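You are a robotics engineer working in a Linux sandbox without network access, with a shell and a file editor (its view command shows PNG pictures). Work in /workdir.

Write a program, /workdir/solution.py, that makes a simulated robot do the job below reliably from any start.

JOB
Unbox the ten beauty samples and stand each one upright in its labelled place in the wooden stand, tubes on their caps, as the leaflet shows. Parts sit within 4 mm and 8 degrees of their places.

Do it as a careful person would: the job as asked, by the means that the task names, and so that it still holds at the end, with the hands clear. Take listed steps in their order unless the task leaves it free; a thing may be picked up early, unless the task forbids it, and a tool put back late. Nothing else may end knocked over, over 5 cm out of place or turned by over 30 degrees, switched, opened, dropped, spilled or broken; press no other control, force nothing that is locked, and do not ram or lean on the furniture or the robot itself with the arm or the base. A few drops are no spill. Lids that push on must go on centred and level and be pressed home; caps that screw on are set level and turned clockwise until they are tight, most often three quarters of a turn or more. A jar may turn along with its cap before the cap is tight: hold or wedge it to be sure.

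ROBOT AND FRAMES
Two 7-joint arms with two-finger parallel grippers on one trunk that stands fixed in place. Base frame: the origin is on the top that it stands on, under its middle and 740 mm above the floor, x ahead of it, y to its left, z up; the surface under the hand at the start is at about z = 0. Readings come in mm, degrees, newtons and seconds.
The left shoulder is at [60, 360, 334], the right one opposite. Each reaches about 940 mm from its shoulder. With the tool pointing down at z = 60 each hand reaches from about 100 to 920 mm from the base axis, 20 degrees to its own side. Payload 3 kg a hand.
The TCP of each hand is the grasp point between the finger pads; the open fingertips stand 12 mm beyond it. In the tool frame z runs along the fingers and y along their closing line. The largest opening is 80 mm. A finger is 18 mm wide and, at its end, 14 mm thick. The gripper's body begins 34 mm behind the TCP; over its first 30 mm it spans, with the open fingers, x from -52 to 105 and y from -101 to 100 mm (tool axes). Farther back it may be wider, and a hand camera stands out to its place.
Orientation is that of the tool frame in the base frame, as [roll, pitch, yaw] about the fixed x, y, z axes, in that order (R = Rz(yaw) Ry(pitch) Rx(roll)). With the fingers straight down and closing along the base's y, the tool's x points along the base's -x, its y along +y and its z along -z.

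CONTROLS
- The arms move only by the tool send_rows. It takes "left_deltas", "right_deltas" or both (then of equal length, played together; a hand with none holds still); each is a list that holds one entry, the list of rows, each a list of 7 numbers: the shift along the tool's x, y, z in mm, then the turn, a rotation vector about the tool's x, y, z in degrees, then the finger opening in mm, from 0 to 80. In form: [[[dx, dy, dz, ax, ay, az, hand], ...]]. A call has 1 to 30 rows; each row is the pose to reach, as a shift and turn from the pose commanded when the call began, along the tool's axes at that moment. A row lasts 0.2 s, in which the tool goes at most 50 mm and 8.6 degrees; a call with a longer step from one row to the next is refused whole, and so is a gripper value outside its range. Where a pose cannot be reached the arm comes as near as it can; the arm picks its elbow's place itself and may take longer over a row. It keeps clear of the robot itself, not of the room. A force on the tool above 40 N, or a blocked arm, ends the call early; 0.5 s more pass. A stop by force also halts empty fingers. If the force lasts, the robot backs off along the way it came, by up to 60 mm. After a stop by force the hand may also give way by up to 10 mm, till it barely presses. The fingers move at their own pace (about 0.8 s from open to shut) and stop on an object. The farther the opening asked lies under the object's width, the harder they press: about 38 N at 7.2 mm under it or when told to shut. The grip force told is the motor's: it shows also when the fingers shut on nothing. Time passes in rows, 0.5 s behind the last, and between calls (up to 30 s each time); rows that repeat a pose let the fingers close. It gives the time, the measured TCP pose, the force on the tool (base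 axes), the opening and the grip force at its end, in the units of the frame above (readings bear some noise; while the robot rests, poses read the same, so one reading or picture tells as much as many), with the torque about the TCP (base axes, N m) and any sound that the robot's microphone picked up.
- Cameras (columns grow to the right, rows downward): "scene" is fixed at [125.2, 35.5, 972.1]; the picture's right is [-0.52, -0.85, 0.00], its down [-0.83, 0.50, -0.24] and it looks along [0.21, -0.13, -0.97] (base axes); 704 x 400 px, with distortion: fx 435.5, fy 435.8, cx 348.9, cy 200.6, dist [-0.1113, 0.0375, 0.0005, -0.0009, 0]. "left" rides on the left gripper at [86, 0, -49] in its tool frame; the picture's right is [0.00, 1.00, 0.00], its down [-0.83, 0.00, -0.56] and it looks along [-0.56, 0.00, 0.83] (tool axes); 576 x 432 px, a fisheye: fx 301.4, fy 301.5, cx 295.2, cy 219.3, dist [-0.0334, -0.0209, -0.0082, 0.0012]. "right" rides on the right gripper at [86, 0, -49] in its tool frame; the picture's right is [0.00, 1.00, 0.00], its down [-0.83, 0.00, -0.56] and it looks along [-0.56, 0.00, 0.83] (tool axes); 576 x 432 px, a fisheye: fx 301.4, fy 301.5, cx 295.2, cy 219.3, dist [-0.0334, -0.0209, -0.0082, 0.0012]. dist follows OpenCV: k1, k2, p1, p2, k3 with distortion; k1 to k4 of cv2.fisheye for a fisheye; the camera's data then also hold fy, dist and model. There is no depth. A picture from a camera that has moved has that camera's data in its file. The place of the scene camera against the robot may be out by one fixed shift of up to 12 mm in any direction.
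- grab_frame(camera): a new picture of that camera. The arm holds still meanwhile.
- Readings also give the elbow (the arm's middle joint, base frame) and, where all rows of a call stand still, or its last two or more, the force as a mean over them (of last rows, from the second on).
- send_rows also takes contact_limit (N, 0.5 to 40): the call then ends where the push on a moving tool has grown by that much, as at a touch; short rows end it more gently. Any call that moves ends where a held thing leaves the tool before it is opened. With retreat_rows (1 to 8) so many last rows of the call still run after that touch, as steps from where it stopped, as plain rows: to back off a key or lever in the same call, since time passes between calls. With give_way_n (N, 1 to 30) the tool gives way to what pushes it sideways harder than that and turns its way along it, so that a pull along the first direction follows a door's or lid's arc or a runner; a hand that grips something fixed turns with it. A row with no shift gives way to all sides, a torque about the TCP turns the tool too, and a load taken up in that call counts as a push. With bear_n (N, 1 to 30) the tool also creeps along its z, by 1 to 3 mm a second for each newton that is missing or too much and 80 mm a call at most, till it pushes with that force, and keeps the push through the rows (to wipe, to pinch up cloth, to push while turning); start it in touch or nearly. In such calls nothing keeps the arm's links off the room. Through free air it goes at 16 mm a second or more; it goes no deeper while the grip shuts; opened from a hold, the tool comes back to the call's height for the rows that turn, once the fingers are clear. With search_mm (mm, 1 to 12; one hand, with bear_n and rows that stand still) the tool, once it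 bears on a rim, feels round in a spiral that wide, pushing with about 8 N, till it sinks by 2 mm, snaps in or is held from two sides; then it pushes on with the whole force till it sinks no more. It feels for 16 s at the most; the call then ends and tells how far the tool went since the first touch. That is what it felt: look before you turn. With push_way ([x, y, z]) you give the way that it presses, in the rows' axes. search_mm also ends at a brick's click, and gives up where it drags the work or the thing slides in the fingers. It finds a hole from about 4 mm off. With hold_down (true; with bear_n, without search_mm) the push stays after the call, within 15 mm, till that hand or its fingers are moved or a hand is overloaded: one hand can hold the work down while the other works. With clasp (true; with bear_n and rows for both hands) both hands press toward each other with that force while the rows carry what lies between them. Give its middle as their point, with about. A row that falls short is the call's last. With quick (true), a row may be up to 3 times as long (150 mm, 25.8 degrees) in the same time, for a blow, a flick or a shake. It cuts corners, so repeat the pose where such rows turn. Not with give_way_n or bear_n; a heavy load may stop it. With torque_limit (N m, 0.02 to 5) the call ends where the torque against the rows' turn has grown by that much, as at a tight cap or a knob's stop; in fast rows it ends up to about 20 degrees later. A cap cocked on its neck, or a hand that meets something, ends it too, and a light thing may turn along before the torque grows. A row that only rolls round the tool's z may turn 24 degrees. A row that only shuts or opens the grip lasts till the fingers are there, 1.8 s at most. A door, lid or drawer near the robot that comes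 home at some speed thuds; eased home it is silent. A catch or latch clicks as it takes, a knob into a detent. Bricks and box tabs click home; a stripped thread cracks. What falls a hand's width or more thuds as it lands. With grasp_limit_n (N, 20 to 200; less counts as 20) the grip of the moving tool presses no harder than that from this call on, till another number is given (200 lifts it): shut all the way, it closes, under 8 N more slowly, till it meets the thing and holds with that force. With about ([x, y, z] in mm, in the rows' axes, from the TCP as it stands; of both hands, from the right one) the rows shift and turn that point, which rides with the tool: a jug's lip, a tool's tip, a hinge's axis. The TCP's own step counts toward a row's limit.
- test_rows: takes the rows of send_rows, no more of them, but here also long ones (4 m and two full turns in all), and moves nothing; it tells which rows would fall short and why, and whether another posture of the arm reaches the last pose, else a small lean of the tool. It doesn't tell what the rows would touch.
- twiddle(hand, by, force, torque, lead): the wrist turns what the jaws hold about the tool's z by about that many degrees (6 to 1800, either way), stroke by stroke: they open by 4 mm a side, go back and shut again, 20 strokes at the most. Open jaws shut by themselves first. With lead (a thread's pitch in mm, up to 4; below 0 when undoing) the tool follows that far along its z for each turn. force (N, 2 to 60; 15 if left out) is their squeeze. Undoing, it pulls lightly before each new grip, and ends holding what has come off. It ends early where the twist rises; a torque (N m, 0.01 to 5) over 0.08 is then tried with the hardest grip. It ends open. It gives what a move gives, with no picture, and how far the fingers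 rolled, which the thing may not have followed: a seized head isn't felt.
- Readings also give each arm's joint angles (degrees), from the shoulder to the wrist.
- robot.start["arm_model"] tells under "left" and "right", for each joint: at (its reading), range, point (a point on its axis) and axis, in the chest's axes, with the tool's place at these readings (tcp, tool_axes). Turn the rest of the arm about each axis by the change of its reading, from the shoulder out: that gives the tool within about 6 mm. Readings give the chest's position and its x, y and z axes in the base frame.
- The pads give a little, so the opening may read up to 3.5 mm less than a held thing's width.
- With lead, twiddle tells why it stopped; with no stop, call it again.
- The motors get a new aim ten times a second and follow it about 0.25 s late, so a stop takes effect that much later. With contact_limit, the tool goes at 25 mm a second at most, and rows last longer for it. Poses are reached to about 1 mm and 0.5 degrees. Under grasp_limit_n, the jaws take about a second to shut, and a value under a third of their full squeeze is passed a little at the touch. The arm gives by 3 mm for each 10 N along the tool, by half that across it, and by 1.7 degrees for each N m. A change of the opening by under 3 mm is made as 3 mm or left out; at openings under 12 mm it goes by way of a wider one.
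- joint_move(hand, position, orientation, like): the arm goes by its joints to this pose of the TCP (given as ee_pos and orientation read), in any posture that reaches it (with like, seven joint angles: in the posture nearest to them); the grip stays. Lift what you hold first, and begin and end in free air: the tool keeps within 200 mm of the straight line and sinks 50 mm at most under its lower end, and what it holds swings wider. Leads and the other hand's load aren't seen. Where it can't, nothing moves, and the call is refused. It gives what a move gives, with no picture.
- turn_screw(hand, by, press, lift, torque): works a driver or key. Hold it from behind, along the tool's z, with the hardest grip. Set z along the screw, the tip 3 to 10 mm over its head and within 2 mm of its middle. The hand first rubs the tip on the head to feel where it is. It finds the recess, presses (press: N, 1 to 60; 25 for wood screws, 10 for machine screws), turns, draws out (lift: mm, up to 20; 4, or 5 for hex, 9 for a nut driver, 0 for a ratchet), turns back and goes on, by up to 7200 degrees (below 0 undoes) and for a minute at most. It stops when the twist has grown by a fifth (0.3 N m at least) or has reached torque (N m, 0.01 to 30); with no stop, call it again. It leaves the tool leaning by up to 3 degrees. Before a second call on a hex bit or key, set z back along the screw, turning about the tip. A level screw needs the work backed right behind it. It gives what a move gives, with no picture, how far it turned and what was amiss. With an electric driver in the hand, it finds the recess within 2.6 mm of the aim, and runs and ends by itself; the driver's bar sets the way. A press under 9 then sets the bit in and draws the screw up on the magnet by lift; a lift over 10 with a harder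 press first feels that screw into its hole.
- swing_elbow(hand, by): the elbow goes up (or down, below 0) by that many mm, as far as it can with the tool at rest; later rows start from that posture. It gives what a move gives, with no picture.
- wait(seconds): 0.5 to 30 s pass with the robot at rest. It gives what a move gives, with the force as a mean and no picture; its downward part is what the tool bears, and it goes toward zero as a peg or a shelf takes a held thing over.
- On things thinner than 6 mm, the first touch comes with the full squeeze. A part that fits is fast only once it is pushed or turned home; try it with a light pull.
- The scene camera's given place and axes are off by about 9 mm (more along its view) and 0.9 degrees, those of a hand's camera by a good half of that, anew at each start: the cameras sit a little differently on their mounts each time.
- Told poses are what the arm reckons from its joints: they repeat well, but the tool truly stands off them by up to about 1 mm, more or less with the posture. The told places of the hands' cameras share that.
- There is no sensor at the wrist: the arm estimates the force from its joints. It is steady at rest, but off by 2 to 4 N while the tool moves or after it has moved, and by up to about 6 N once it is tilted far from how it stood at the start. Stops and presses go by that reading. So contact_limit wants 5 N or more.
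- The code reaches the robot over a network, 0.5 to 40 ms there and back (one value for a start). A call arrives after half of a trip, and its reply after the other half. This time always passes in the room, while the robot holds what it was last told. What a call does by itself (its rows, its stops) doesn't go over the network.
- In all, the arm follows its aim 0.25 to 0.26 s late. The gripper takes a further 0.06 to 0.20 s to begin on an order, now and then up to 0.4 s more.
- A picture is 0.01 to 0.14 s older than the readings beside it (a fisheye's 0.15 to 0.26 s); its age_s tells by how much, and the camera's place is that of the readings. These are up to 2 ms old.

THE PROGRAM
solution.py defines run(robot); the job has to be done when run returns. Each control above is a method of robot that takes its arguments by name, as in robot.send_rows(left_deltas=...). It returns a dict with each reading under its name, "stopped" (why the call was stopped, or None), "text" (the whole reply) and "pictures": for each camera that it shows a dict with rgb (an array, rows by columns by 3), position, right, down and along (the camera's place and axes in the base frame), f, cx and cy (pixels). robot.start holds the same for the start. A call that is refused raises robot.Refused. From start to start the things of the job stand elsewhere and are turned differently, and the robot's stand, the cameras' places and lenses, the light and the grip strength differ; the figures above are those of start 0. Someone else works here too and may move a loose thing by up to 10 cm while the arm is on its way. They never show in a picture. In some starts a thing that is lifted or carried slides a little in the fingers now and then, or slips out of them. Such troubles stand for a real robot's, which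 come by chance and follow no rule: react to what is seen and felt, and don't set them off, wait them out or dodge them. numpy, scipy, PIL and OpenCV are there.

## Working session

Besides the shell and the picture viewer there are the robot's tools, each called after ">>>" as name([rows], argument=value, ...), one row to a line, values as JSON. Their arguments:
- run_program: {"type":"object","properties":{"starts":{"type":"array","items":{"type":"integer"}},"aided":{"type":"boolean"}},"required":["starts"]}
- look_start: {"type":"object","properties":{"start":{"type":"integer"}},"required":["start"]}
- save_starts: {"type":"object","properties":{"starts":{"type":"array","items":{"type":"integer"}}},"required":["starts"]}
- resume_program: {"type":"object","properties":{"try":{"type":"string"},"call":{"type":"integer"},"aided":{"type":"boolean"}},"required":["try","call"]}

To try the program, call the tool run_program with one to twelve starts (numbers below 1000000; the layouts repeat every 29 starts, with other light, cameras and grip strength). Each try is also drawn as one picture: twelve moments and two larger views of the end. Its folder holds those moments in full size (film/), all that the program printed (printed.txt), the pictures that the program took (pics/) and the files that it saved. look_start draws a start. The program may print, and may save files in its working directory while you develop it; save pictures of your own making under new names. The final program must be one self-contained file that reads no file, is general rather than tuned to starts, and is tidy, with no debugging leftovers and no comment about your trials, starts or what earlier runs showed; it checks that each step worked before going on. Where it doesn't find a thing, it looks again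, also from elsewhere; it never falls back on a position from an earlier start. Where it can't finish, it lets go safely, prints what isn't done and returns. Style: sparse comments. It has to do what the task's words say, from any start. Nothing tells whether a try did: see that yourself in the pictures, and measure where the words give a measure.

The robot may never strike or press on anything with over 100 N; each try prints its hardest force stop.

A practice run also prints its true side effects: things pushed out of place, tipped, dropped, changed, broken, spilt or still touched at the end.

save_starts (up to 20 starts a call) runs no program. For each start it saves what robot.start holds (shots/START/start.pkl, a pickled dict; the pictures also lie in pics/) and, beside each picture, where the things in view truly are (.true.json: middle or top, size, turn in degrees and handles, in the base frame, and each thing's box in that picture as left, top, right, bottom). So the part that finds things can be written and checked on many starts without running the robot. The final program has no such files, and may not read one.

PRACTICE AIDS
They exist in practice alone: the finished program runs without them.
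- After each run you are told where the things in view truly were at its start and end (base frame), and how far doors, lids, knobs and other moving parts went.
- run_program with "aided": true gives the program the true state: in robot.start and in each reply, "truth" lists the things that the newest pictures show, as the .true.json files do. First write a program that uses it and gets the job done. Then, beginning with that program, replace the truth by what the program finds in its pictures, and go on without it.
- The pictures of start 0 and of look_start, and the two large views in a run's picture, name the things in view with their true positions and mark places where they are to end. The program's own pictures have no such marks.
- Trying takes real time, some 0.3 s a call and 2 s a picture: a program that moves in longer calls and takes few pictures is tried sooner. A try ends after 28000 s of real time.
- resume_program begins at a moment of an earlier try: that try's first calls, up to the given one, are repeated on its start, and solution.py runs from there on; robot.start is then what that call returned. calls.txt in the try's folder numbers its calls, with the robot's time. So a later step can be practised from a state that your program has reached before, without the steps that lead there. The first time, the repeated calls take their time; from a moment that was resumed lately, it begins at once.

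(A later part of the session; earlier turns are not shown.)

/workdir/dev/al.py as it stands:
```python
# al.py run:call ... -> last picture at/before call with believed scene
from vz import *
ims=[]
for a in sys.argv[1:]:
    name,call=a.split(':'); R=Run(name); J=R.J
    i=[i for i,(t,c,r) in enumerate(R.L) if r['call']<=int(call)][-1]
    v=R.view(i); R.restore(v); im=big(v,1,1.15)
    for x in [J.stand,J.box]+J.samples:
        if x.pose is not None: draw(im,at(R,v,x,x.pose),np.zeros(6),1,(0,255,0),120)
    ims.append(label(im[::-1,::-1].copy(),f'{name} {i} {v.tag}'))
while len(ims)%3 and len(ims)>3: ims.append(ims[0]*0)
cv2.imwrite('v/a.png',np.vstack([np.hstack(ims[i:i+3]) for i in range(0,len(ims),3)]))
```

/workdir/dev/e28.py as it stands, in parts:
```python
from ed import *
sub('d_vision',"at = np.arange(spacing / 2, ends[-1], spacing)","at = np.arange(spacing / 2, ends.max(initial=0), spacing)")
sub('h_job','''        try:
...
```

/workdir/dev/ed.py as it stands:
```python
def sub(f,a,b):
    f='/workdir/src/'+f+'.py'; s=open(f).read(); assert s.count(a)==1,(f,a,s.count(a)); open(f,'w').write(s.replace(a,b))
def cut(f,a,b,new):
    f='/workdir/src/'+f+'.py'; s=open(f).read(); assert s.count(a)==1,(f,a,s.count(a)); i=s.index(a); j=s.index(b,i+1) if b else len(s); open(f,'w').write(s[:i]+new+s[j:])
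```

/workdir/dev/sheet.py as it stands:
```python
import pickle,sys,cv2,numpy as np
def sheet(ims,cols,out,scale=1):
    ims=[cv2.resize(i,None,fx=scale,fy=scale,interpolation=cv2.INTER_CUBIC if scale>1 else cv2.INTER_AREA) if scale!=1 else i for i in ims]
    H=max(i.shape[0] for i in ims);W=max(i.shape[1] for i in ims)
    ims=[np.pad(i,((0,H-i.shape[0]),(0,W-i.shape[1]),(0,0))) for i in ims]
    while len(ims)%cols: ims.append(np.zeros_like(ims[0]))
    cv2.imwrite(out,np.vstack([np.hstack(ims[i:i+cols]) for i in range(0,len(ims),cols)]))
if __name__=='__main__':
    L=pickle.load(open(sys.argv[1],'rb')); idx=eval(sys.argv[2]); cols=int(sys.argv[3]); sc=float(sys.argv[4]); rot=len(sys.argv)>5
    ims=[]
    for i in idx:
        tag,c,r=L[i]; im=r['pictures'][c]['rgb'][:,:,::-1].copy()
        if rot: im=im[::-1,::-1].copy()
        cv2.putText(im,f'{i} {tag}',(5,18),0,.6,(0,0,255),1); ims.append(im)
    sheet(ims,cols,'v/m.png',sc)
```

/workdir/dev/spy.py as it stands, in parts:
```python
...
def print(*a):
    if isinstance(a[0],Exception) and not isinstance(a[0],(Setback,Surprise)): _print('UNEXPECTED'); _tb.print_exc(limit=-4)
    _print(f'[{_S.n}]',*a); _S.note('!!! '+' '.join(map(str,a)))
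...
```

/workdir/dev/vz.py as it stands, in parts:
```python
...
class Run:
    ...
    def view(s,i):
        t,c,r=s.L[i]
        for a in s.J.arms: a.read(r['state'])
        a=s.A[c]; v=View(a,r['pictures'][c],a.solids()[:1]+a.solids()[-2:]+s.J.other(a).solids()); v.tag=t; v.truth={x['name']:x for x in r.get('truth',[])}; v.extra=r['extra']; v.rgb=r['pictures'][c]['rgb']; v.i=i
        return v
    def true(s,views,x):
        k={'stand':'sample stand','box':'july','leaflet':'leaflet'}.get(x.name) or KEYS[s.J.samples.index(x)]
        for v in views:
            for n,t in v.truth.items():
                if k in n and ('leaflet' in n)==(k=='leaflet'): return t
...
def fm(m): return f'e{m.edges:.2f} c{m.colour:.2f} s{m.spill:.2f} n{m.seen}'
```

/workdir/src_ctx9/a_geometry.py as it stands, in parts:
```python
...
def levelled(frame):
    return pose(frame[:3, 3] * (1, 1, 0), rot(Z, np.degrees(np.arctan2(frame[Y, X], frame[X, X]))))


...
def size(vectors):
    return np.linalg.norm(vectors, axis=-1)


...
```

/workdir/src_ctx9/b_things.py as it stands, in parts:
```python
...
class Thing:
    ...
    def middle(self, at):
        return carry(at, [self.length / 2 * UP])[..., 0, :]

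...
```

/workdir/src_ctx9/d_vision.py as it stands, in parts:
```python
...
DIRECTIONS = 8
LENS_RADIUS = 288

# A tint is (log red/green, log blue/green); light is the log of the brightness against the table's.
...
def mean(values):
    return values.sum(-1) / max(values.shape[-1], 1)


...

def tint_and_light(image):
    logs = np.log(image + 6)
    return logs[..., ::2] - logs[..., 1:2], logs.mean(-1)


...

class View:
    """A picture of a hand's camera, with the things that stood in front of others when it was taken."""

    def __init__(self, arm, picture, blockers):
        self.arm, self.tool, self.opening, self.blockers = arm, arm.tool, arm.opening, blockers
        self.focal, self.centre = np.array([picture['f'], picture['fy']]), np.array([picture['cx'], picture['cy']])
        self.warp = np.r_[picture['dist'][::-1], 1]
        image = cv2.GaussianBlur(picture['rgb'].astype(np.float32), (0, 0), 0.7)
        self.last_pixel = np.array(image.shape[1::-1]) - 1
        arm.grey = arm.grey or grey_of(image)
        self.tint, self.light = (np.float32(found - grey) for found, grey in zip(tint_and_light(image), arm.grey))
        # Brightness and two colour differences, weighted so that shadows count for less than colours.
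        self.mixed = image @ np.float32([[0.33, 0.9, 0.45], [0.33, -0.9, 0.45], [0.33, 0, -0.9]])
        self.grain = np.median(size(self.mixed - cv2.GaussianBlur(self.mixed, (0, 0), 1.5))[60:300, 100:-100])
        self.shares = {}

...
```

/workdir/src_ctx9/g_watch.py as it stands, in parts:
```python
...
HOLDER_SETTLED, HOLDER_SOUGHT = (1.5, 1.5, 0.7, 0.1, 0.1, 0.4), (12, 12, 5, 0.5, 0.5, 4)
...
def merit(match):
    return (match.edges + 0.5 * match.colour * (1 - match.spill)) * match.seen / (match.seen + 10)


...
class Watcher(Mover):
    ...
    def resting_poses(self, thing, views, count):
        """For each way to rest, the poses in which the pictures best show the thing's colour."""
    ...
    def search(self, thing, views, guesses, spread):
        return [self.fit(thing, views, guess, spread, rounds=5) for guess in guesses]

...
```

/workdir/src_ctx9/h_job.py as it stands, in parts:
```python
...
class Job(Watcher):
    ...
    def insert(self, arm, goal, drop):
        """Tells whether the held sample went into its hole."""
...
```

```bash
cd /workdir && cat > dev/e30.py <<'E'
from ed import *
cut('d_vision','def tint_and_light(image):','class View:','''def tint_and_light(image, grey=0):
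    """A channel that is burnt out counts as no darker than the others."""
    logs = np.log(image + 6) - grey
    logs = np.where(image > BURNT_OUT, logs.max(-1, keepdims=True), logs)
    return logs[..., ::2] - logs[..., 1:2], logs.mean(-1)


def grey_of(image):
    """The logs of red, green and blue in the bright grey parts of a picture of the table."""
    pixels = image[20:300:3, 60:-60:3]
    tint, light = tint_and_light(pixels[pixels.max(-1) <= BURNT_OUT])
    bright = tint[light > np.percentile(light, 60)]
    warmth = bright[:, 0] - bright[:, 1]
    cast = np.insert(np.median(bright[warmth <= np.percentile(warmth, 40)], 0), 1, 0)
    return np.float32(cast - cast.mean() + np.percentile(tint_and_light(pixels)[1], 80))


''')
sub('d_vision',"LENS_RADIUS = 288\n","LENS_RADIUS, BURNT_OUT = 288, 249\n")
sub('d_vision','''        arm.grey = arm.grey or grey_of(image)
        self.tint, self.light = (np.float32(found - grey) for found, grey in zip(tint_and_light(image), arm.grey))
''','''        if arm.grey is None:
            arm.grey = grey_of(image)
        self.tint, self.light = tint_and_light(image, arm.grey)
''')
E
cd dev && ./py e30.py && cd .. && cat > dev/t52.py <<'E'
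# holder search on first views
from vz import *
import glob
def one(name):
    R=Run(name,cal=False); J=R.J
    if not all('overview' in R.L[i][0] for i in range(4)): return
    views=[R.view(i) for i in range(4)]
    out=[f"{name} {np.array([a.grey-a.grey[1] for a in J.arms])[:,::2].ravel()} {np.exp([a.grey.mean() for a in J.arms]).round()}"]
    for h in (J.stand,J.box):
        t=R.true(views,h)
        g=J.resting_poses(h,views,6); ms=J.search(h,views,g,HOLDER_SOUGHT)
        if t is None: out.append('no truth'); h.pose=levelled(max(ms,key=merit).pose); continue
        err=[size((h.middle(m.pose)-t['centre'])[:2]) for m in ms]
        good=[m for m,e in zip(ms,err) if e<12]; bad=[m for m,e in zip(ms,err) if e>=12]
        b=max(ms,key=merit); h.pose=levelled(b.pose)
        out.append(f"{h.name} {'OK ' if any(b is x for x in good) else 'BAD'} first{int(err[0])} "+(f"{fm(max(good,key=merit))} m{merit(max(good,key=merit)):.2f}" if good else '-')+(f" | m{merit(max(bad,key=merit)):.2f}" if bad else ''))
    print('  '.join(out),flush=True)
for n in sys.argv[1:]: one(n)
E
dev/py dev/t52.py 027_start279 $(ls runs | grep -E "start(171|252|218|277|117)$" | while read d; do [ -f runs/$d/log.pkl ] && echo $d; done)
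```

```text
027_start279 [ 0.09 -0.09  0.02 -0.06] [254. 184.]  stand OK  first4 e0.78 c0.90 s0.01 n3228 m1.22 | m0.65  box OK  first3 e0.59 c0.59 s0.03 n1599 m0.87 | m0.72
018_start117 [-0.   -0.04  0.03 -0.06] [149. 100.]  stand OK  first8 e0.73 c0.85 s0.09 n2893 m1.11  box OK  first3 e0.61 c0.54 s0.03 n1691 m0.87 | m0.68
021_start218 [ 0.09 -0.14  0.09 -0.1 ] [174. 206.]  stand OK  first11 e0.69 c0.83 s0.01 n2380 m1.10 | m0.81  box OK  first5 e0.57 c0.56 s0.05 n1692 m0.83 | m0.62
024_start252 [ 0.09 -0.16  0.08 -0.13] [177. 220.]  stand OK  first4 e0.77 c0.83 s0.00 n3111 m1.18 | m0.77  box OK  first2 e0.51 c0.54 s0.03 n1625 m0.77 | m0.68
027_start277 [ 0.03 -0.02 -0.05  0.02] [211. 106.]  stand OK  first5 e0.94 c0.84 s0.02 n2989 m1.36 | m0.72  box OK  first4 e0.66 c0.52 s0.02 n1719 m0.91 | m0.76
```

```bash
cd /workdir && ls runs/*/log.pkl | cut -d/ -f2 | awk -F_start '!s[$2]++' | grep -v "^01[0-4]" > /tmp/names; wc -l /tmp/names; (dev/py dev/t52.py $(awk 'NR%2' /tmp/names) > /tmp/o1 2>&1 &  dev/py dev/t52.py $(awk 'NR%2==0' /tmp/names) > /tmp/o2 2>&1; wait); cat /tmp/o1 /tmp/o2 | sed 's/ n[0-9]*//g; s/\[[^]]*\] \[/[/' | cut -c5-170
```

```text
78 /tmp/names
eback (most recent call last):
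le "/workdir/dev/t52.py", line 18, in <module>
for in sys.argv[1:]: one(n)
                       ~~~^^^
le "/workdir/dev/t52.py", line 5, in one
R=Run(name,cal=False); J=R.J
le "/workdir/dev/vz.py", line 9, in __init__
s.name=name; s.L=pickle.load(open(f'/workdir/runs/{name}/log.pkl','rb')); s.start,s.calls=pickle.load(open(f'/workdir/runs/{name}/calls.pkl','rb'))
                                                                                                      ~~~~^^^^^^^^^^^^^^^^^^^^^^^^^^^^^^^^^^^^^^^^
NotFoundError: [Errno 2] No such file or directory: '/workdir/runs/004_start2/calls.pkl'
start49 [185. 155.]  stand OK  first10 e0.78 c0.90 s0.04 m1.21 | m0.86  box OK  first9 e0.60 c0.57 s0.03 m0.87 | m0.68
start61 [157. 184.]  stand OK  first4 e0.86 c0.88 s0.01 m1.29 | m0.71  box OK  first6 e0.57 c0.55 s0.02 m0.84 | m0.61
start77 [167. 145.]  stand OK  first4 e0.79 c0.79 s0.01 m1.17  box OK  first7 e0.55 c0.57 s0.02 m0.83 | m0.66
start86 [192. 157.]  stand OK  first4 e0.76 c0.85 s0.01 m1.18 | m0.69  box OK  first3 e0.56 c0.54 s0.04 m0.81 | m0.69
start106 [153. 152.]  stand OK  first7 e0.87 c0.85 s0.00 m1.29 | m0.72  box OK  first6 e0.61 c0.55 s0.02 m0.87 | m0.64
start117 [149. 100.]  stand OK  first8 e0.73 c0.85 s0.09 m1.11  box OK  first3 e0.61 c0.54 s0.03 m0.87 | m0.68
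start121 [177. 177.]  stand OK  first2 e0.68 c0.87 s0.01 m1.11 | m0.74  box OK  first6 e0.61 c0.62 s0.03 m0.91 | m0.68
start127 [166. 160.]  stand OK  first5 e0.80 c0.88 s0.01 m1.24  box OK  first6 e0.57 c0.57 s0.02 m0.84 | m0.69
start132 [133. 167.]  stand OK  first5 e0.79 c0.89 s0.00 m1.23 | m0.73  box OK  first1 e0.63 c0.59 s0.03 m0.90 | m0.70
start142 [177. 170.]  stand OK  first3 e0.61 c0.88 s0.01 m1.05 | m0.77  box OK  first6 e0.66 c0.59 s0.04 m0.94 | m0.72
start147 [176. 182.]  stand OK  first10 e0.79 c0.92 s0.05 m1.23  box OK  first9 e0.57 c0.57 s0.05 m0.84 | m0.66
start151 [161. 177.]  stand OK  first2 e0.65 c0.91 s0.02 m1.09  box OK  first6 e0.55 c0.58 s0.03 m0.83 | m0.62
start157 [180. 175.]  stand OK  first2 e0.82 c0.89 s0.01 m1.26 | m0.70  box OK  first2 e0.61 c0.55 s0.01 m0.88 | m0.72
start203 [153. 193.]  stand OK  first2 e0.77 c0.78 s0.03 m1.14 | m0.72  box OK  first3 e0.58 c0.56 s0.02 m0.85 | m0.69
start217 [162. 154.]  stand OK  first1 e0.79 c0.84 s0.01 m1.21  box OK  first8 e0.55 c0.58 s0.03 m0.82 | m0.65
start221 [186. 192.]  stand OK  first4 e0.80 c0.89 s0.02 m1.23  box OK  first5 e0.56 c0.55 s0.04 m0.82 | m0.64
start227 [176. 138.]  stand OK  first11 e0.69 c0.87 s0.16 m1.05 | m0.67  box OK  first10 e0.53 c0.49 s0.08 m0.75 | m0.65
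start229 [193. 173.]  stand OK  first6 e0.63 c0.90 s0.01 m1.07 | m0.77  box OK  first5 e0.65 c0.58 s0.05 m0.92 | m0.72
start233 [158. 150.]  stand OK  first10 e0.65 c0.89 s0.01 m1.09 | m0.69  box OK  first3 e0.62 c0.59 s0.03 m0.90 | m0.70
start236 [165. 141.]  stand OK  first6 e0.73 c0.86 s0.03 m1.14 | m0.80  box BAD first12 e0.30 c0.43 s0.14 m0.48 | m0.92
start238 [163. 159.]  stand OK  first3 e0.80 c0.88 s0.01 m1.24  box OK  first7 e0.61 c0.61 s0.02 m0.91 | m0.68
start240 [188. 157.]  stand OK  first5 e0.69 c0.91 s0.03 m1.14 | m0.73  box OK  first6 e0.48 c0.57 s0.03 m0.75 | m0.62
start242 [200. 173.]  stand OK  first1 e0.99 c0.90 s0.01 m1.43  box OK  first0 e0.70 c0.58 s0.02 m0.98 | m0.73
start244 [184. 165.]  stand OK  first6 e0.88 c0.88 s0.02 m1.31 | m0.76  box OK  first3 e0.64 c0.54 s0.02 m0.91 | m0.74
start246 [172. 142.]  stand OK  first6 e0.83 c0.84 s0.05 m1.22 | m0.73  box OK  first8 e0.61 c0.59 s0.02 m0.89 | m0.70
start248 [148. 153.]  stand OK  first15 e0.73 c0.90 s0.12 m1.13 | m0.82  box OK  first10 e0.53 c0.59 s0.06 m0.80 | m0.63
start252 [177. 220.]  stand OK  first4 e0.77 c0.83 s0.00 m1.18 | m0.77  box OK  first2 e0.51 c0.54 s0.03 m0.77 | m0.68
start257 [173. 222.]  stand OK  first17 e0.81 c0.84 s0.01 m1.23 | m0.84  box OK  first8 e0.49 c0.57 s0.04 m0.76 | m0.62
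start260 [165. 183.]  stand OK  first7 e0.74 c0.85 s0.01 m1.16 | m0.61  box OK  first5 e0.62 c0.57 s0.04 m0.89 | m0.68
start262 [183. 174.]  stand OK  first5 e0.69 c0.85 s0.02 m1.10 | m0.70  box OK  first6 e0.59 c0.58 s0.03 m0.86 | m0.64
start264 [184. 165.]  stand OK  first3 e0.82 c0.83 s0.01 m1.23 | m0.73  box OK  first7 e0.56 c0.54 s0.02 m0.82 | m0.66
start266 [196. 171.]  stand OK  first5 e0.72 c0.85 s0.10 m1.10 | m0.70  box OK  first4 e0.55 c0.60 s0.03 m0.84 | m0.64
start268 [177. 168.]  stand OK  first1 e0.82 c0.83 s0.06 m1.20  box OK  first6 e0.61 c0.55 s0.03 m0.87 | m0.65
start270 [172. 161.]  stand OK  first4 e0.77 c0.91 s0.03 m1.21  box OK  first4 e0.57 c0.57 s0.04 m0.84 | m0.65
start272 [154. 160.]  stand OK  first3 e0.73 c0.83 s0.01 m1.14 | m0.89  box OK  first0 e0.61 c0.55 s0.03 m0.88 | m0.69
start274 [182. 151.]  stand OK  first5 e0.73 c0.86 s0.01 m1.15 | m0.64  box OK  first2 e0.62 c0.57 s0.04 m0.89 | m0.64
start276 [164. 144.]  stand OK  first6 e0.87 c0.83 s0.01 m1.28 | m0.82  box OK  first3 e0.60 c0.57 s0.03 m0.87 | m0.69
start278 [202. 163.]  stand OK  first4 e0.71 c0.88 s0.05 m1.12 | m0.73  box OK  first4 e0.51 c0.56 s0.02 m0.78 | m0.61
start280 [158. 166.]  stand OK  first2 e0.92 c0.87 s0.00 m1.35 | m0.69  box OK  first1 e0.65 c0.59 s0.02 m0.93 | m0.70
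```

```bash
cd /workdir && cat dev/tr.sh; sh dev/tr.sh 027_start277 90 372 'PIC|!!!|==|fit' 170 | awk 'length>0' | cut -c1-175 | head -150
```

```text
# usage: tr.sh run from to [grep] [width]
awk -v a=$2 -v b=$3 '($1+0>=a && $1+0<=b) {on=1} ($1+0>b) {on=0} on' runs/$1/trace.txt | grep -E "${4:-.}" | grep -v "snap<" | sed -e 's/swing<travel<//; s/the commanded pose.*measured//; s/  */ /g; s/\[ /[/g; s/ \]/]/g; s/\(\.[0-9][0-9]\)[0-9]*/\1/g; s/set_fingers/sf/; s/measure_/m_/g; s/identify/id/; s/\(n[0-9]*\) \[[^]]*\]/\1/; s/q\[[^]]*\]//; s/ sachet//; s/stopped in row//; s/trying<//; s/ F\[[^]]*\]//' | awk '/m_hold.* v2/ {n++; if (n%19!=0) next} {print}' | uniq | cut -c1-${5:-150}
!!! INJ drop at lift large 124
!!! 91 _rise2<take<_bring2 {'heard': 'thud'}
!!! the large left the fingers
 fit id<examine<find large v2 e0.52 c0.43 s0.19 n303 at[447.9 217.3 54.3] err[-48.1 2.3 7.3] tilt2/65
 fit id<examine<find large v2 e0.47 c0.06 s0.04 n164 at[397.1 -121.9 76.5] err[-98.9 -336.9 29.5] tilt2/65
 fit id<examine<find large v2 e0.48 c0.06 s0.04 n149 at[397. -122. 76.6] err[-99. -337. 29.6] tilt2/65
 fit id<examine<find large v2 e0.38 c0.08 s0.28 n107 at[401.4 -120. 75.3] err[-94.6 -335. 28.3] tilt3/65
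 fit id<examine<find large v2 e0.32 c0.09 s0.18 n100 at[400.4 -121.4 76.3] err[-95.6 -336.4 29.3] tilt0/65
 fit search<id<examine large v2 e0.38 c0.56 s0.49 n487 at[447.4 199.2 193.3] err[-48.6 -15.8 146.3] tilt19/65
 fit search<id<examine large v2 e0.51 c0.62 s0.23 n493 at[449.3 210.1 69.4] err[-46.7 -4.9 22.4] tilt12/65
 fit search<id<examine large v2 e0.51 c0.80 s0.24 n468 at[437.3 37.1 77.2] err[-58.7 -177.9 30.2] tilt8/65
 fit search<id<examine large v2 e0.74 c0.80 s0.64 n363 at[696.5 427.3 45.4] err[200.5 212.3 -1.6] tilt54/65
 fit search<id<examine large v2 e0.77 c0.80 s0.67 n412 at[683.7 348.6 51.7] err[187.7 133.6 4.7] tilt54/65
 fit search<id<examine large v2 e0.77 c0.80 s0.71 n389 at[692.6 378.7 46.6] err[196.6 163.7 -0.4] tilt51/65
 fit search<id<examine large v2 e0.52 c0.75 s0.73 n350 at[547.6 246.7 -10.6] err[51.6 31.7 -57.6] tilt105/65
 fit search<id<examine large v2 e0.50 c0.73 s0.61 n388 at[642.9 251.2 14.8] err[146.9 36.2 -32.2] tilt69/65
 fit search<id<examine large v2 e0.53 c0.67 s0.56 n494 at[535. 255.2 -1.] err[39. 40.2 -48.] tilt120/65
 fit search<id<examine large v2 e0.62 c0.64 s0.42 n76 at[547. -540.4 7.6] err[51. -755.4 -39.4] tilt78/65
 fit search<id<examine large v2 e0.44 c0.78 s0.70 n459 at[622.9 264. 11.9] err[126.9 49. -35.1] tilt104/65
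 fit search<id<examine large v2 e0.57 c0.62 s0.61 n547 at[560.8 105.6 83.] err[64.8 -109.4 36.] tilt78/65
 fit search<id<examine large v2 e0.73 c0.71 s0.65 n616 at[513. 191.4 72.9] err[17. -23.6 25.9] tilt146/65
 fit search<id<examine large v2 e0.65 c0.75 s0.71 n625 at[546.1 181.6 16.9] err[50.1 -33.4 -30.1] tilt144/65
 fit search<id<examine large v2 e0.63 c0.70 s0.59 n609 at[539.2 177.3 10.5] err[43.2 -37.7 -36.5] tilt83/65
 fit search<id<examine large v2 e0.70 c0.73 s0.73 n503 at[551.5 186.3 11.5] err[55.5 -28.7 -35.5] tilt31/65
 fit search<id<examine large v2 e0.52 c0.68 s0.52 n716 at[525.4 177. 28.1] err[29.4 -38. -18.9] tilt102/65
 fit search<id<examine large v2 e0.65 c0.61 s0.65 n533 at[531.8 170.1 39.9] err[35.8 -44.9 -7.1] tilt44/65
 fit search<id<examine large v2 e0.67 c0.78 s0.64 n628 at[530.7 190.6 59.5] err[34.7 -24.4 12.5] tilt137/65
 fit search<id<examine large v2 e0.72 c0.67 s0.55 n542 at[525.4 212. 10.9] err[29.4 -3. -36.1] tilt121/65
 fit search<id<examine large v2 e0.66 c0.78 s0.61 n595 at[537.4 191.5 8.4] err[41.4 -23.5 -38.6] tilt158/65
 fit search<id<examine large v2 e0.68 c0.83 s0.72 n535 at[550.5 177.6 20.4] err[54.5 -37.4 -26.6] tilt63/65
 fit search<id<examine large v2 e0.74 c0.76 s0.70 n607 at[535.6 180.6 42.5] err[39.6 -34.4 -4.5] tilt75/65
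 fit id<examine<find large v2 e0.24 c0.52 s0.54 n336 at[685. 347.4 4.4] err[189. 132.4 -42.6] tilt91/65
 fit review<reviewed<examine box v1 e0.61 c0.69 s0.01 n93 at[354.4 124.5 18.] err[-1.6 -0.5 1.] tilt0/0
 fit id<examine<examine large v2 e0.00 c0.00 s0.00 n0 at[444.4 210.7 54.7] err[-51.6 -4.3 7.7] tilt0/65
 fit id<examine<examine large v2 e0.00 c0.00 s0.00 n0 at[403.1 -121.4 76.6] err[-92.9 -336.4 29.6] tilt2/65
 fit search<id<examine large v2 e0.76 c0.86 s0.69 n562 at[701.4 347.3 51.1] err[205.4 132.3 4.1] tilt43/65
 fit search<id<examine large v2 e0.62 c0.67 s0.40 n447 at[512. 203.4 33.] err[16. -11.6 -14.] tilt6/65
 fit search<id<examine large v2 e0.55 c0.46 s0.36 n371 at[484.7 216. 49.3] err[-11.3 1. 2.3] tilt17/65
 fit search<id<examine large v2 e0.59 c0.57 s0.45 n530 at[517. 187.7 52.1] err[21. -27.3 5.1] tilt21/65
 fit search<id<examine large v2 e0.53 c0.59 s0.46 n528 at[502.9 233. 47.1] err[6.9 18. 0.1] tilt8/65
 fit search<id<examine large v2 e0.53 c0.68 s0.46 n601 at[522.3 222.2 49.4] err[26.3 7.2 2.4] tilt23/65
 fit search<id<examine large v2 e0.45 c0.59 s0.61 n520 at[675.8 257.8 15.3] err[179.8 42.8 -31.7] tilt71/65
 fit search<id<examine large v2 e0.34 c0.58 s0.59 n556 at[660.2 266.2 8.9] err[164.2 51.2 -38.1] tilt85/65
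 fit search<id<examine large v2 e0.50 c0.64 s0.67 n519 at[699.4 265.8 15.8] err[203.4 50.8 -31.2] tilt98/65
 fit search<id<examine large v2 e0.72 c0.62 s0.44 n328 at[485.5 204.4 28.2] err[-10.5 -10.6 -18.8] tilt107/65
 fit search<id<examine large v2 e0.69 c0.69 s0.49 n283 at[476.8 184.6 11.9] err[-19.2 -30.4 -35.1] tilt83/65
 fit search<id<examine large v2 e0.78 c0.69 s0.59 n538 at[755.5 420.4 -8.] err[259.5 205.4 -55.] tilt42/65
 fit search<id<examine large v2 e0.78 c0.72 s0.60 n602 at[747.6 447.4 0.6] err[251.6 232.4 -46.4] tilt114/65
 fit search<id<examine large v2 e0.80 c0.86 s0.76 n456 at[763.2 438.1 -7.3] err[267.2 223.1 -54.3] tilt72/65
 fit search<id<examine large v2 e0.76 c0.80 s0.61 n588 at[730.5 409.5 19.] err[234.5 194.5 -28.] tilt80/65
 fit search<id<examine large v2 e0.78 c0.80 s0.62 n481 at[742.5 420.3 5.9] err[246.5 205.3 -41.1] tilt39/65
 fit search<id<examine large v2 e0.76 c0.83 s0.56 n632 at[736.5 403.7 12.3] err[240.5 188.7 -34.7] tilt142/65
 fit search<id<examine large v2 e0.73 c0.77 s0.65 n583 at[741.1 425.1 7.9] err[245.1 210.1 -39.1] tilt77/65
 fit search<id<examine large v2 e0.76 c0.77 s0.63 n616 at[726.4 432.1 23.9] err[230.4 217.1 -23.1] tilt113/65
 fit search<id<examine large v2 e0.74 c0.85 s0.73 n548 at[753.9 350. -4.8] err[257.9 135. -51.8] tilt123/65
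 fit search<id<examine large v2 e0.81 c0.85 s0.60 n563 at[739.5 392. 9.2] err[243.5 177. -37.8] tilt74/65
 fit search<id<examine large v2 e0.78 c0.82 s0.67 n598 at[744. 403.6 4.9] err[248. 188.6 -42.1] tilt137/65
 fit search<id<examine large v2 e0.75 c0.83 s0.74 n681 at[697.5 342.4 56.8] err[201.5 127.4 9.8] tilt67/65
 fit id<examine<examine large v2 e0.29 c0.71 s0.69 n498 at[700.6 346.7 50.2] err[204.6 131.7 3.2] tilt2/65
 fit id<examine<examine large v4 e0.00 c0.00 s0.00 n0 at[444.4 210.7 54.7] err[-51.6 -4.3 7.7] tilt0/65
 fit id<examine<examine large v4 e0.00 c0.00 s0.00 n0 at[403.1 -121.4 76.6] err[-92.9 -336.4 29.6] tilt2/65
 fit search<id<examine large v4 e0.58 c0.64 s0.63 n1192 at[687.6 356. 51.5] err[191.6 141. 4.5] tilt49/65
 fit search<id<examine large v4 e0.51 c0.56 s0.51 n856 at[510.3 168.7 46.7] err[14.3 -46.3 -0.3] tilt28/65
 fit search<id<examine large v4 e0.72 c0.54 s0.24 n298 at[529.2 2. 43.7] err[33.2 -213. -3.3] tilt18/65
 fit search<id<examine large v4 e0.55 c0.71 s0.50 n1059 at[515.5 180.7 45.7] err[19.5 -34.3 -1.3] tilt5/65
 fit search<id<examine large v4 e0.49 c0.60 s0.27 n685 at[483.8 209.2 32.] err[-12.2 -5.8 -15.] tilt16/65
 fit search<id<examine large v4 e0.49 c0.62 s0.46 n1024 at[501.9 225.9 45.1] err[5.9 10.9 -1.9] tilt7/65
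 fit search<id<examine large v4 e0.41 c0.61 s0.60 n1074 at[668.5 256.2 17.3] err[172.5 41.2 -29.7] tilt87/65
 fit search<id<examine large v4 e0.37 c0.59 s0.58 n1074 at[639.9 263.4 6.9] err[143.9 48.4 -40.1] tilt88/65
 fit search<id<examine large v4 e0.46 c0.65 s0.69 n1050 at[697.1 264. 6.1] err[201.1 49. -40.9] tilt90/65
 fit search<id<examine large v4 e0.34 c0.59 s0.60 n1072 at[645.7 261. 4.8] err[149.7 46. -42.2] tilt89/65
 fit search<id<examine large v4 e0.35 c0.61 s0.61 n1102 at[647.8 266. 6.7] err[151.8 51. -40.3] tilt83/65
 fit search<id<examine large v4 e0.70 c0.80 s0.70 n1182 at[741.1 397.3 9.6] err[245.1 182.3 -37.4] tilt129/65
 fit search<id<examine large v4 e0.77 c0.78 s0.65 n1156 at[747.3 407.5 2.] err[251.3 192.5 -45.] tilt121/65
 fit search<id<examine large v4 e0.75 c0.75 s0.64 n1011 at[749.6 398.5 -0.4] err[253.6 183.5 -47.4] tilt62/65
 fit search<id<examine large v4 e0.74 c0.71 s0.58 n992 at[744.5 443.7 4.8] err[248.5 228.7 -42.2] tilt60/65
 fit search<id<examine large v4 e0.72 c0.77 s0.63 n1257 at[742.3 396.7 6.3] err[246.3 181.7 -40.7] tilt108/65
 fit search<id<examine large v4 e0.70 c0.80 s0.74 n1029 at[753.1 354.2 -2.1] err[257.1 139.2 -49.1] tilt63/65
 fit search<id<examine large v4 e0.75 c0.69 s0.64 n1219 at[747.7 440.7 1.4] err[251.7 225.7 -45.6] tilt115/65
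 fit search<id<examine large v4 e0.72 c0.81 s0.68 n1001 at[748.8 372.5 0.1] err[252.8 157.5 -46.9] tilt65/65
 fit search<id<examine large v4 e0.71 c0.87 s0.79 n1189 at[736.1 324.5 15.2] err[240.1 109.5 -31.8] tilt80/65
 fit search<id<examine large v4 e0.67 c0.71 s0.60 n1213 at[737.2 413.1 10.2] err[241.2 198.1 -36.8] tilt135/65
 fit search<id<examine large v4 e0.68 c0.83 s0.69 n894 at[771.1 429.8 -17.4] err[275.1 214.8 -64.4] tilt47/65
 fit search<id<examine large v4 e0.70 c0.77 s0.68 n995 at[756. 374.3 -6.5] err[260. 159.3 -53.5] tilt63/65
 fit id<examine<examine large v4 e0.54 c0.30 s0.39 n327 at[532.6 5.5 49.2] err[36.6 -209.5 2.2] tilt1/65
 fit id<clues<find large v4 e0.46 c0.52 s0.43 n323 at[445. 207.7 54.4] err[-51. -7.3 7.4] tilt0/65
 fit id<clues<find large v4 e0.32 c0.24 s0.36 n361 at[410.3 -125.4 76.6] err[-85.7 -340.4 29.6] tilt9/65
 fit id<clues<find large v4 e0.30 c0.24 s0.29 n482 at[403.4 -122.1 75.2] err[-92.6 -337.1 28.2] tilt4/65
 fit id<clues<find large v4 e0.29 c0.24 s0.28 n473 at[404.9 -122.4 74.8] err[-91.1 -337.4 27.8] tilt5/65
 fit id<clues<find large v4 e0.33 c0.25 s0.34 n399 at[406.7 -121.5 77.] err[-89.3 -336.5 30.] tilt5/65
 fit search<id<clues large v4 e0.76 c0.82 s0.80 n322 at[687.7 348.4 51.8] err[191.7 133.4 4.8] tilt55/65
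 fit search<id<clues large v4 e0.80 c0.69 s0.38 n668 at[480.4 -92.5 57.8] err[-15.6 -307.5 10.8] tilt42/65
 fit search<id<clues large v4 e0.63 c0.62 s0.59 n391 at[506. 174.5 42.8] err[10. -40.5 -4.2] tilt6/65
 fit search<id<clues large v4 e0.67 c0.71 s0.46 n471 at[518.9 216.7 40.2] err[22.9 1.7 -6.8] tilt7/65
 fit search<id<clues large v4 e0.51 c0.42 s0.40 n396 at[533.1 118.4 48.1] err[37.1 -96.6 1.1] tilt21/65
 fit search<id<clues large v4 e0.64 c0.69 s0.40 n480 at[481.7 185.3 74.5] err[-14.3 -29.7 27.5] tilt13/65
 fit search<id<clues large v4 e0.49 c0.48 s0.45 n518 at[479.9 -69.7 0.9] err[-16.1 -284.7 -46.1] tilt95/65
 fit search<id<clues large v4 e0.57 c0.70 s0.57 n443 at[558.6 241.4 10.4] err[62.6 26.4 -36.6] tilt104/65
 fit search<id<clues large v4 e0.41 c0.59 s0.51 n456 at[484.2 -205.9 1.1] err[-11.8 -420.9 -45.9] tilt87/65
 fit search<id<clues large v4 e0.54 c0.69 s0.62 n518 at[551.1 256.9 -2.1] err[55.1 41.9 -49.1] tilt89/65
 fit search<id<clues large v4 e0.58 c0.60 s0.35 n575 at[491.9 -173.7 6.1] err[-4.1 -388.7 -40.9] tilt96/65
 fit id<clues<find large v4 e0.35 c0.53 s0.46 n592 at[480.1 -91.7 49.6] err[-15.9 -306.7 2.6] tilt1/65
 fit id<examine<find large v2 e0.32 c0.27 s0.40 n96 at[445.2 210.4 54.7] err[-50.8 -4.6 7.7] tilt0/65
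 fit id<examine<find large v2 e0.54 c0.09 s0.05 n514 at[396.9 -124.2 75.9] err[-99.1 -339.2 28.9] tilt2/65
 fit id<examine<find large v2 e0.38 c0.11 s0.23 n340 at[402.3 -121.9 76.] err[-93.7 -336.9 29.] tilt6/65
 fit id<examine<find large v2 e0.35 c0.13 s0.21 n460 at[403.6 -122.7 77.3] err[-92.4 -337.7 30.3] tilt8/65
 fit id<examine<find large v2 e0.37 c0.13 s0.23 n344 at[404.3 -119.8 75.8] err[-91.7 -334.8 28.8] tilt6/65
 fit search<id<examine large v2 e0.68 c0.41 s0.19 n610 at[492.8 -98.1 59.3] err[-3.2 -313.1 12.3] tilt32/65
 fit search<id<examine large v2 e0.78 c0.59 s0.34 n72 at[564.9 635.3 50.6] err[68.9 420.3 3.6] tilt4/65
 fit search<id<examine large v2 e0.81 c0.72 s0.55 n123 at[691.2 -496.6 46.7] err[195.2 -711.6 -0.3] tilt49/65
 fit search<id<examine large v2 e0.62 c0.67 s0.00 n416 at[441. 20.6 62.8] err[-55. -194.4 15.8] tilt7/65
 fit search<id<examine large v2 e0.68 c0.41 s0.34 n139 at[520.9 444.2 48.6] err[24.9 229.2 1.6] tilt7/65
 fit search<id<examine large v2 e0.63 c0.90 s0.72 n83 at[474.2 174.7 68.4] err[-21.8 -40.3 21.4] tilt8/65
 fit search<id<examine large v2 e0.45 c0.60 s0.46 n69 at[477.3 360.2 2.9] err[-18.7 145.2 -44.1] tilt75/65
 fit search<id<examine large v2 e0.61 c0.58 s0.45 n71 at[499.2 377.6 3.6] err[3.2 162.6 -43.4] tilt94/65
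 fit search<id<examine large v2 e0.54 c0.74 s0.59 n68 at[497.7 362. -4.1] err[1.7 147. -51.1] tilt80/65
 fit search<id<examine large v2 e0.49 c0.41 s0.46 n540 at[472.2 -176.5 10.4] err[-23.8 -391.5 -36.6] tilt88/65
 fit search<id<examine large v2 e0.43 c0.67 s0.54 n77 at[485.7 356.1 6.7] err[-10.3 141.1 -40.3] tilt74/65
 fit search<id<examine large v2 e0.67 c0.72 s0.67 n662 at[575.6 -128.6 70.4] err[79.6 -343.6 23.4] tilt45/65
 fit search<id<examine large v2 e0.70 c0.73 s0.65 n616 at[567.9 -133.9 79.6] err[71.9 -348.9 32.6] tilt80/65
 fit search<id<examine large v2 e0.66 c0.70 s0.67 n609 at[572.4 5.2 69.5] err[76.4 -209.8 22.5] tilt121/65
 fit search<id<examine large v2 e0.71 c0.68 s0.68 n567 at[573.9 -143. 69.3] err[77.9 -358. 22.3] tilt42/65
 fit search<id<examine large v2 e0.67 c0.68 s0.66 n529 at[583.7 5.7 56.2] err[87.7 -209.3 9.2] tilt45/65
 fit search<id<examine large v2 e0.71 c0.67 s0.61 n713 at[574.1 -14.3 70.5] err[78.1 -229.3 23.5] tilt81/65
 fit search<id<examine large v2 e0.70 c0.71 s0.62 n694 at[565.4 -128.5 84.9] err[69.4 -343.5 37.9] tilt139/65
 fit search<id<examine large v2 e0.72 c0.75 s0.69 n656 at[596. -162.9 49.5] err[100. -377.9 2.5] tilt136/65
 fit search<id<examine large v2 e0.70 c0.75 s0.66 n546 at[581.9 -141.3 64.2] err[85.9 -356.3 17.2] tilt43/65
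 fit search<id<examine large v2 e0.67 c0.69 s0.63 n600 at[555.9 16.2 92.8] err[59.9 -198.8 45.8] tilt116/65
 fit search<id<examine large v2 e0.78 c0.57 s0.23 n550 at[579.2 -100.4 42.1] err[83.2 -315.4 -4.9] tilt64/65
 fit search<id<examine large v2 e0.64 c0.70 s0.66 n700 at[559.7 11.5 81.8] err[63.7 -203.5 34.8] tilt139/65
 fit id<examine<find large v2 e0.34 c0.32 s0.49 n131 at[691.7 -496. 4.1] err[195.7 -711. -42.9] tilt90/65
 fit id<examine<examine large v2 e0.00 c0.00 s0.00 n0 at[444.4 210.7 54.7] err[-51.6 -4.3 7.7] tilt0/65
 fit id<examine<examine large v2 e0.00 c0.00 s0.00 n0 at[403.1 -121.4 76.6] err[-92.9 -336.4 29.6] tilt2/65
 fit search<id<examine large v2 e0.74 c0.74 s0.68 n651 at[708.2 -497.9 44.7] err[212.2 -712.9 -2.3] tilt39/65
 fit search<id<examine large v2 e0.62 c0.74 s0.62 n381 at[615.8 -244.3 51.1] err[119.8 -459.3 4.1] tilt33/65
 fit search<id<examine large v2 e0.40 c0.70 s0.66 n519 at[648.7 -272.3 51.3] err[152.7 -487.3 4.3] tilt21/65
 fit search<id<examine large v2 e0.24 c0.52 s0.44 n355 at[553.7 -272.7 49.6] err[57.7 -487.7 2.6] tilt5/65
 fit search<id<examine large v2 e0.71 c0.83 s0.65 n309 at[579.3 -260.9 62.7] err[83.3 -475.9 15.7] tilt31/65
 fit search<id<examine large v2 e0.66 c0.77 s0.66 n378 at[597.9 -247. 53.1] err[101.9 -462. 6.1] tilt32/65
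 fit search<id<examine large v2 e0.62 c0.71 s0.70 n425 at[703.6 -274.1 14.3] err[207.6 -489.1 -32.7] tilt82/65
 fit search<id<examine large v2 e0.56 c0.74 s0.64 n442 at[684.1 -294.9 12.7] err[188.1 -509.9 -34.3] tilt100/65
 fit search<id<examine large v2 e0.59 c0.73 s0.64 n429 at[686.4 -287.9 12.] err[190.4 -502.9 -35.] tilt94/65
 fit search<id<examine large v2 e0.56 c0.71 s0.67 n422 at[693.1 -281.5 17.4] err[197.1 -496.5 -29.6] tilt78/65
 fit search<id<examine large v2 e0.43 c0.73 s0.64 n441 at[681.1 -284.8 3.9] err[185.1 -499.8 -43.1] tilt109/65
 fit search<id<examine large v2 e0.77 c0.75 s0.53 n607 at[740.8 -593.9 9.4] err[244.8 -808.9 -37.6] tilt141/65
 fit search<id<examine large v2 e0.75 c0.77 s0.56 n704 at[738.2 -599.8 12.4] err[242.2 -814.8 -34.6] tilt82/65
 fit search<id<examine large v2 e0.74 c0.81 s0.62 n605 at[722.2 -580. 30.2] err[226.2 -795. -16.8] tilt133/65
 fit search<id<examine large v2 e0.79 c0.78 s0.61 n599 at[730.3 -582.1 20.8] err[234.3 -797.1 -26.2] tilt141/65
 fit search<id<examine large v2 e0.79 c0.78 s0.63 n598 at[704.7 -588.4 48.9] err[208.7 -803.4 1.9] tilt96/65
 fit search<id<examine large v2 e0.74 c0.77 s0.55 n612 at[691.2 -602.6 62.9] err[195.2 -817.6 15.9] tilt42/65
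```

>>> save_starts(starts=[1000,1001,1002,1003,1004,1005,1006,1007,1008,1009,1010,1011,1012,1013,1014,1015,1016,1017,1018,1019])

```text
shots/1000: start.pkl, pics/000_scene.true.json, pics/000_right.true.json, pics/000_left.true.json
shots/1001: start.pkl, pics/000_scene.true.json, pics/000_right.true.json, pics/000_left.true.json
shots/1002: start.pkl, pics/000_scene.true.json, pics/000_right.true.json, pics/000_left.true.json
shots/1003: start.pkl, pics/000_scene.true.json, pics/000_right.true.json, pics/000_left.true.json
shots/1004: start.pkl, pics/000_scene.true.json, pics/000_right.true.json, pics/000_left.true.json
shots/1005: start.pkl, pics/000_scene.true.json, pics/000_right.true.json, pics/000_left.true.json
shots/1006: start.pkl, pics/000_scene.true.json, pics/000_right.true.json, pics/000_left.true.json
shots/1007: start.pkl, pics/000_scene.true.json, pics/000_right.true.json, pics/000_left.true.json
shots/1008: start.pkl, pics/000_scene.true.json, pics/000_right.true.json, pics/000_left.true.json
shots/1009: start.pkl, pics/000_scene.true.json, pics/000_right.true.json, pics/000_left.true.json
shots/1010: start.pkl, pics/000_scene.true.json, pics/000_right.true.json, pics/000_left.true.json
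shots/1011: start.pkl, pics/000_scene.true.json, pics/000_right.true.json, pics/000_left.true.json
shots/1012: start.pkl, pics/000_scene.true.json, pics/000_right.true.json, pics/000_left.true.json
shots/1013: start.pkl, pics/000_scene.true.json, pics/000_right.true.json, pics/000_left.true.json
shots/1014: start.pkl, pics/000_scene.true.json, pics/000_right.true.json, pics/000_left.true.json
shots/1015: start.pkl, pics/000_scene.true.json, pics/000_right.true.json, pics/000_left.true.json
shots/1016: start.pkl, pics/000_scene.true.json, pics/000_right.true.json, pics/000_left.true.json
shots/1017: start.pkl, pics/000_scene.true.json, pics/000_right.true.json, pics/000_left.true.json
shots/1018: start.pkl, pics/000_scene.true.json, pics/000_right.true.json, pics/000_left.true.json
shots/1019: start.pkl, pics/000_scene.true.json, pics/000_right.true.json, pics/000_left.true.json
```

```bash
cd /workdir && sh dev/tr.sh 027_start277 268 352 '' 150 | grep -v "review" | grep -v "search<" | head -70; dev/py dev/al.py 027_start277:286 027_start277:294 027_start277:337
```

```text
268 t589.5 join r _travel<arrange<look<examine<find<_bring2 p[312.1 -720.9 364.3]  op79.9 
269 t591.6 join l _travel<arrange<look<examine<find<_bring2 p[395. 466.3 175.4]  op79.9 
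 fit id<examine<find large v4 e0.39 c0.01 s0.09 n376 at[447. 212.5 54.6] err[47. -197.5 50.6] tilt1/90
 fit id<examine<find large v4 e0.39 c0.03 s0.03 n41 at[403.5 -121.5 76.6] err[3.5 -531.5 72.6] tilt2/90
 fit id<examine<find large v4 e0.36 c0.03 s0.05 n30 at[403.7 -121.5 76.6] err[3.7 -531.5 72.6] tilt2/90
 fit id<examine<find large v4 e0.36 c0.07 s0.40 n25 at[401.5 -121.7 76.7] err[1.5 -531.7 72.7] tilt3/90
 fit id<examine<find large v4 e0.41 c0.01 s0.02 n36 at[400.8 -121.8 76.6] err[0.8 -531.8 72.6] tilt4/90
 fit id<examine<find large v4 e0.86 c0.64 s0.37 n1126 at[399.7 409.9 4.3] err[-0.3 -0.1 0.3] tilt90/90
 == plan_take large -> l[0 -90 34 10 0] 2.0s
272 t614.0 join l _travel<arrange<take<_bring2 p[388.5 398.9 179.4]  op79.9 
275 t616.5 send l go<take<_bring2 p[388.5 398.4 84.]  op79.9 
 fit sight<take<_bring2 large v1 e0.87 c0.69 s0.31 n271 at[398.9 409.8 4.9] err[-1.1 -0.2 0.9] tilt90/90
278 t618.5 send l go<take<_bring2 p[387.1 398. 54.6]  op79.9 
279 t623.6 send l close_on<take<_bring2 p[388. 398.7 12.2]  op79.9 
280 t625.4 send l grip<close_on<take<_bring2 p[388. 398.7 12.4]  op64.8 
281 t627.7 send l rise<_rise2<take<_bring2 p[387.9 398.2 179.1]  op64.8 
 fit m_hold<take<_bring2 large v1 e0.82 c0.76 s0.55 n258 at[399.2 409.9 170.8] err[-0.8 -0.1 0.8] tilt90/90
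 == plan_put large -> None 0.0s
 == plan_meeting left -> [90 0 88 0 0] 0.3s
284 t632.6 join l _travel<arrange<hand_over<_bring2 p[419.4 -20.9 328.]  op64.8 
285 t635.4 join r _travel<arrange<hand_over<_bring2 p[485.8 -428.9 375.6]  op79.9 
286 t637.3 join r _travel<arrange<hand_over<_bring2 p[419.9 -121.5 401.9]  op79.9 
289 t640.3 send r go<hand_over<_bring2 p[418. -101.4 386.2]  op15.4 
290 t642.2 send r close_on<hand_over<_bring2 p[419. -82.7 369.8]  op15.4  7 (right hand): CONTACT; the commanded pose now lies on the row's line, as f
!!! 290 close_on<hand_over<_bring2 row 7 (right hand): CONTACT; the commanded pose now lies on 
291 t643.7 send r hand_over<_bring2 p[419.4 -121. 401.4]  op15.4 
!!! the fingers met something above the large
 == plan_put large -> None 0.0s
 == plan_meeting left -> [270 10 88 0 0] 0.3s
292 t649.0 join r _travel<arrange<hand_over<_bring2 p[408.1 -120.1 401.6]  op15.4 
295 t650.7 send r go<hand_over<_bring2 p[410.7 -101. 385.7]  op15.4 
296 t652.8 send r close_on<hand_over<_bring2 p[416.6 -81.8 369.1]  op15.4  8 (right hand): CONTACT; the commanded pose now lies on the row's line, as 
!!! 296 close_on<hand_over<_bring2 row 8 (right hand): CONTACT; the commanded pose now lies on 
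297 t654.3 send r hand_over<_bring2 p[406.8 -120. 400.9]  op15.4 
!!! the fingers met something above the large
 == plan_put large -> None 0.0s
 == plan_meeting left -> [90 0 88 0 0] 0.3s
298 t659.5 join r _travel<arrange<hand_over<_bring2 p[420.2 -120.5 401.3]  op15.4 
301 t661.2 send r go<hand_over<_bring2 p[418.2 -101.9 386.3]  op15.4 
302 t663.5 send r close_on<hand_over<_bring2 p[419.6 -79. 366.9]  op15.4  9 (right hand): CONTACT; the commanded pose now lies on the row's line, as f
!!! 302 close_on<hand_over<_bring2 row 9 (right hand): CONTACT; the commanded pose now lies on 
303 t665.0 send r hand_over<_bring2 p[419. -121.2 402.1]  op15.4 
!!! the fingers met something above the large
 == plan_put large -> None 0.0s
 == plan_meeting left -> [270 10 88 0 0] 0.3s
304 t670.2 join r _travel<arrange<hand_over<_bring2 p[408.5 -119.8 401.3]  op15.4 
307 t671.9 send r go<hand_over<_bring2 p[410.9 -100.8 385.8]  op15.4 
308 t674.1 send r close_on<hand_over<_bring2 p[416.7 -78.5 366.1]  op15.4  8 (right hand): CONTACT; the commanded pose now lies on the row's line, as 
!!! 308 close_on<hand_over<_bring2 row 8 (right hand): CONTACT; the commanded pose now lies on 
309 t675.6 send r hand_over<_bring2 p[407.4 -119.6 400.6]  op15.4 
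!!! the fingers met something above the large
 == plan_put large -> None 0.0s
 == plan_meeting left -> [90 0 88 0 0] 0.3s
310 t680.8 join r _travel<arrange<hand_over<_bring2 p[420. -120.9 401.6]  op15.4 
313 t682.5 send r go<hand_over<_bring2 p[418.5 -101.6 386.]  op15.4 
314 t684.8 send r close_on<hand_over<_bring2 p[419.4 -75.6 363.9]  op15.4  9 (right hand): CONTACT; the commanded pose now lies on the row's line, as 
!!! 314 close_on<hand_over<_bring2 row 9 (right hand): CONTACT; the commanded pose now lies on 
315 t686.3 send r hand_over<_bring2 p[419.6 -121.2 401.2]  op15.4 
!!! the fingers met something above the large
 == plan_put large -> None 0.0s
 == plan_meeting left -> [270 10 88 0 0] 0.3s
316 t691.6 join r _travel<arrange<hand_over<_bring2 p[407.9 -119.7 401.2]  op15.4 
319 t693.2 send r go<hand_over<_bring2 p[410.9 -100.4 385.9]  op15.4 
320 t695.7 send r close_on<hand_over<_bring2 p[418.4 -73.8 362.9]  op15.4  10 (right hand): CONTACT; the commanded pose now lies on the row's line, as
!!! 320 close_on<hand_over<_bring2 row 10 (right hand): CONTACT; the commanded pose now lies o 
321 t697.4 send r hand_over<_bring2 p[407.3 -120.3 400.2]  op15.4 
!!! the fingers met something above the large
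 == plan_put large -> None 0.0s
 == plan_meeting left -> [90 0 88 0 0] 0.3s
322 t702.7 join r _travel<arrange<hand_over<_bring2 p[420. -120.8 401.5]  op15.4 
```

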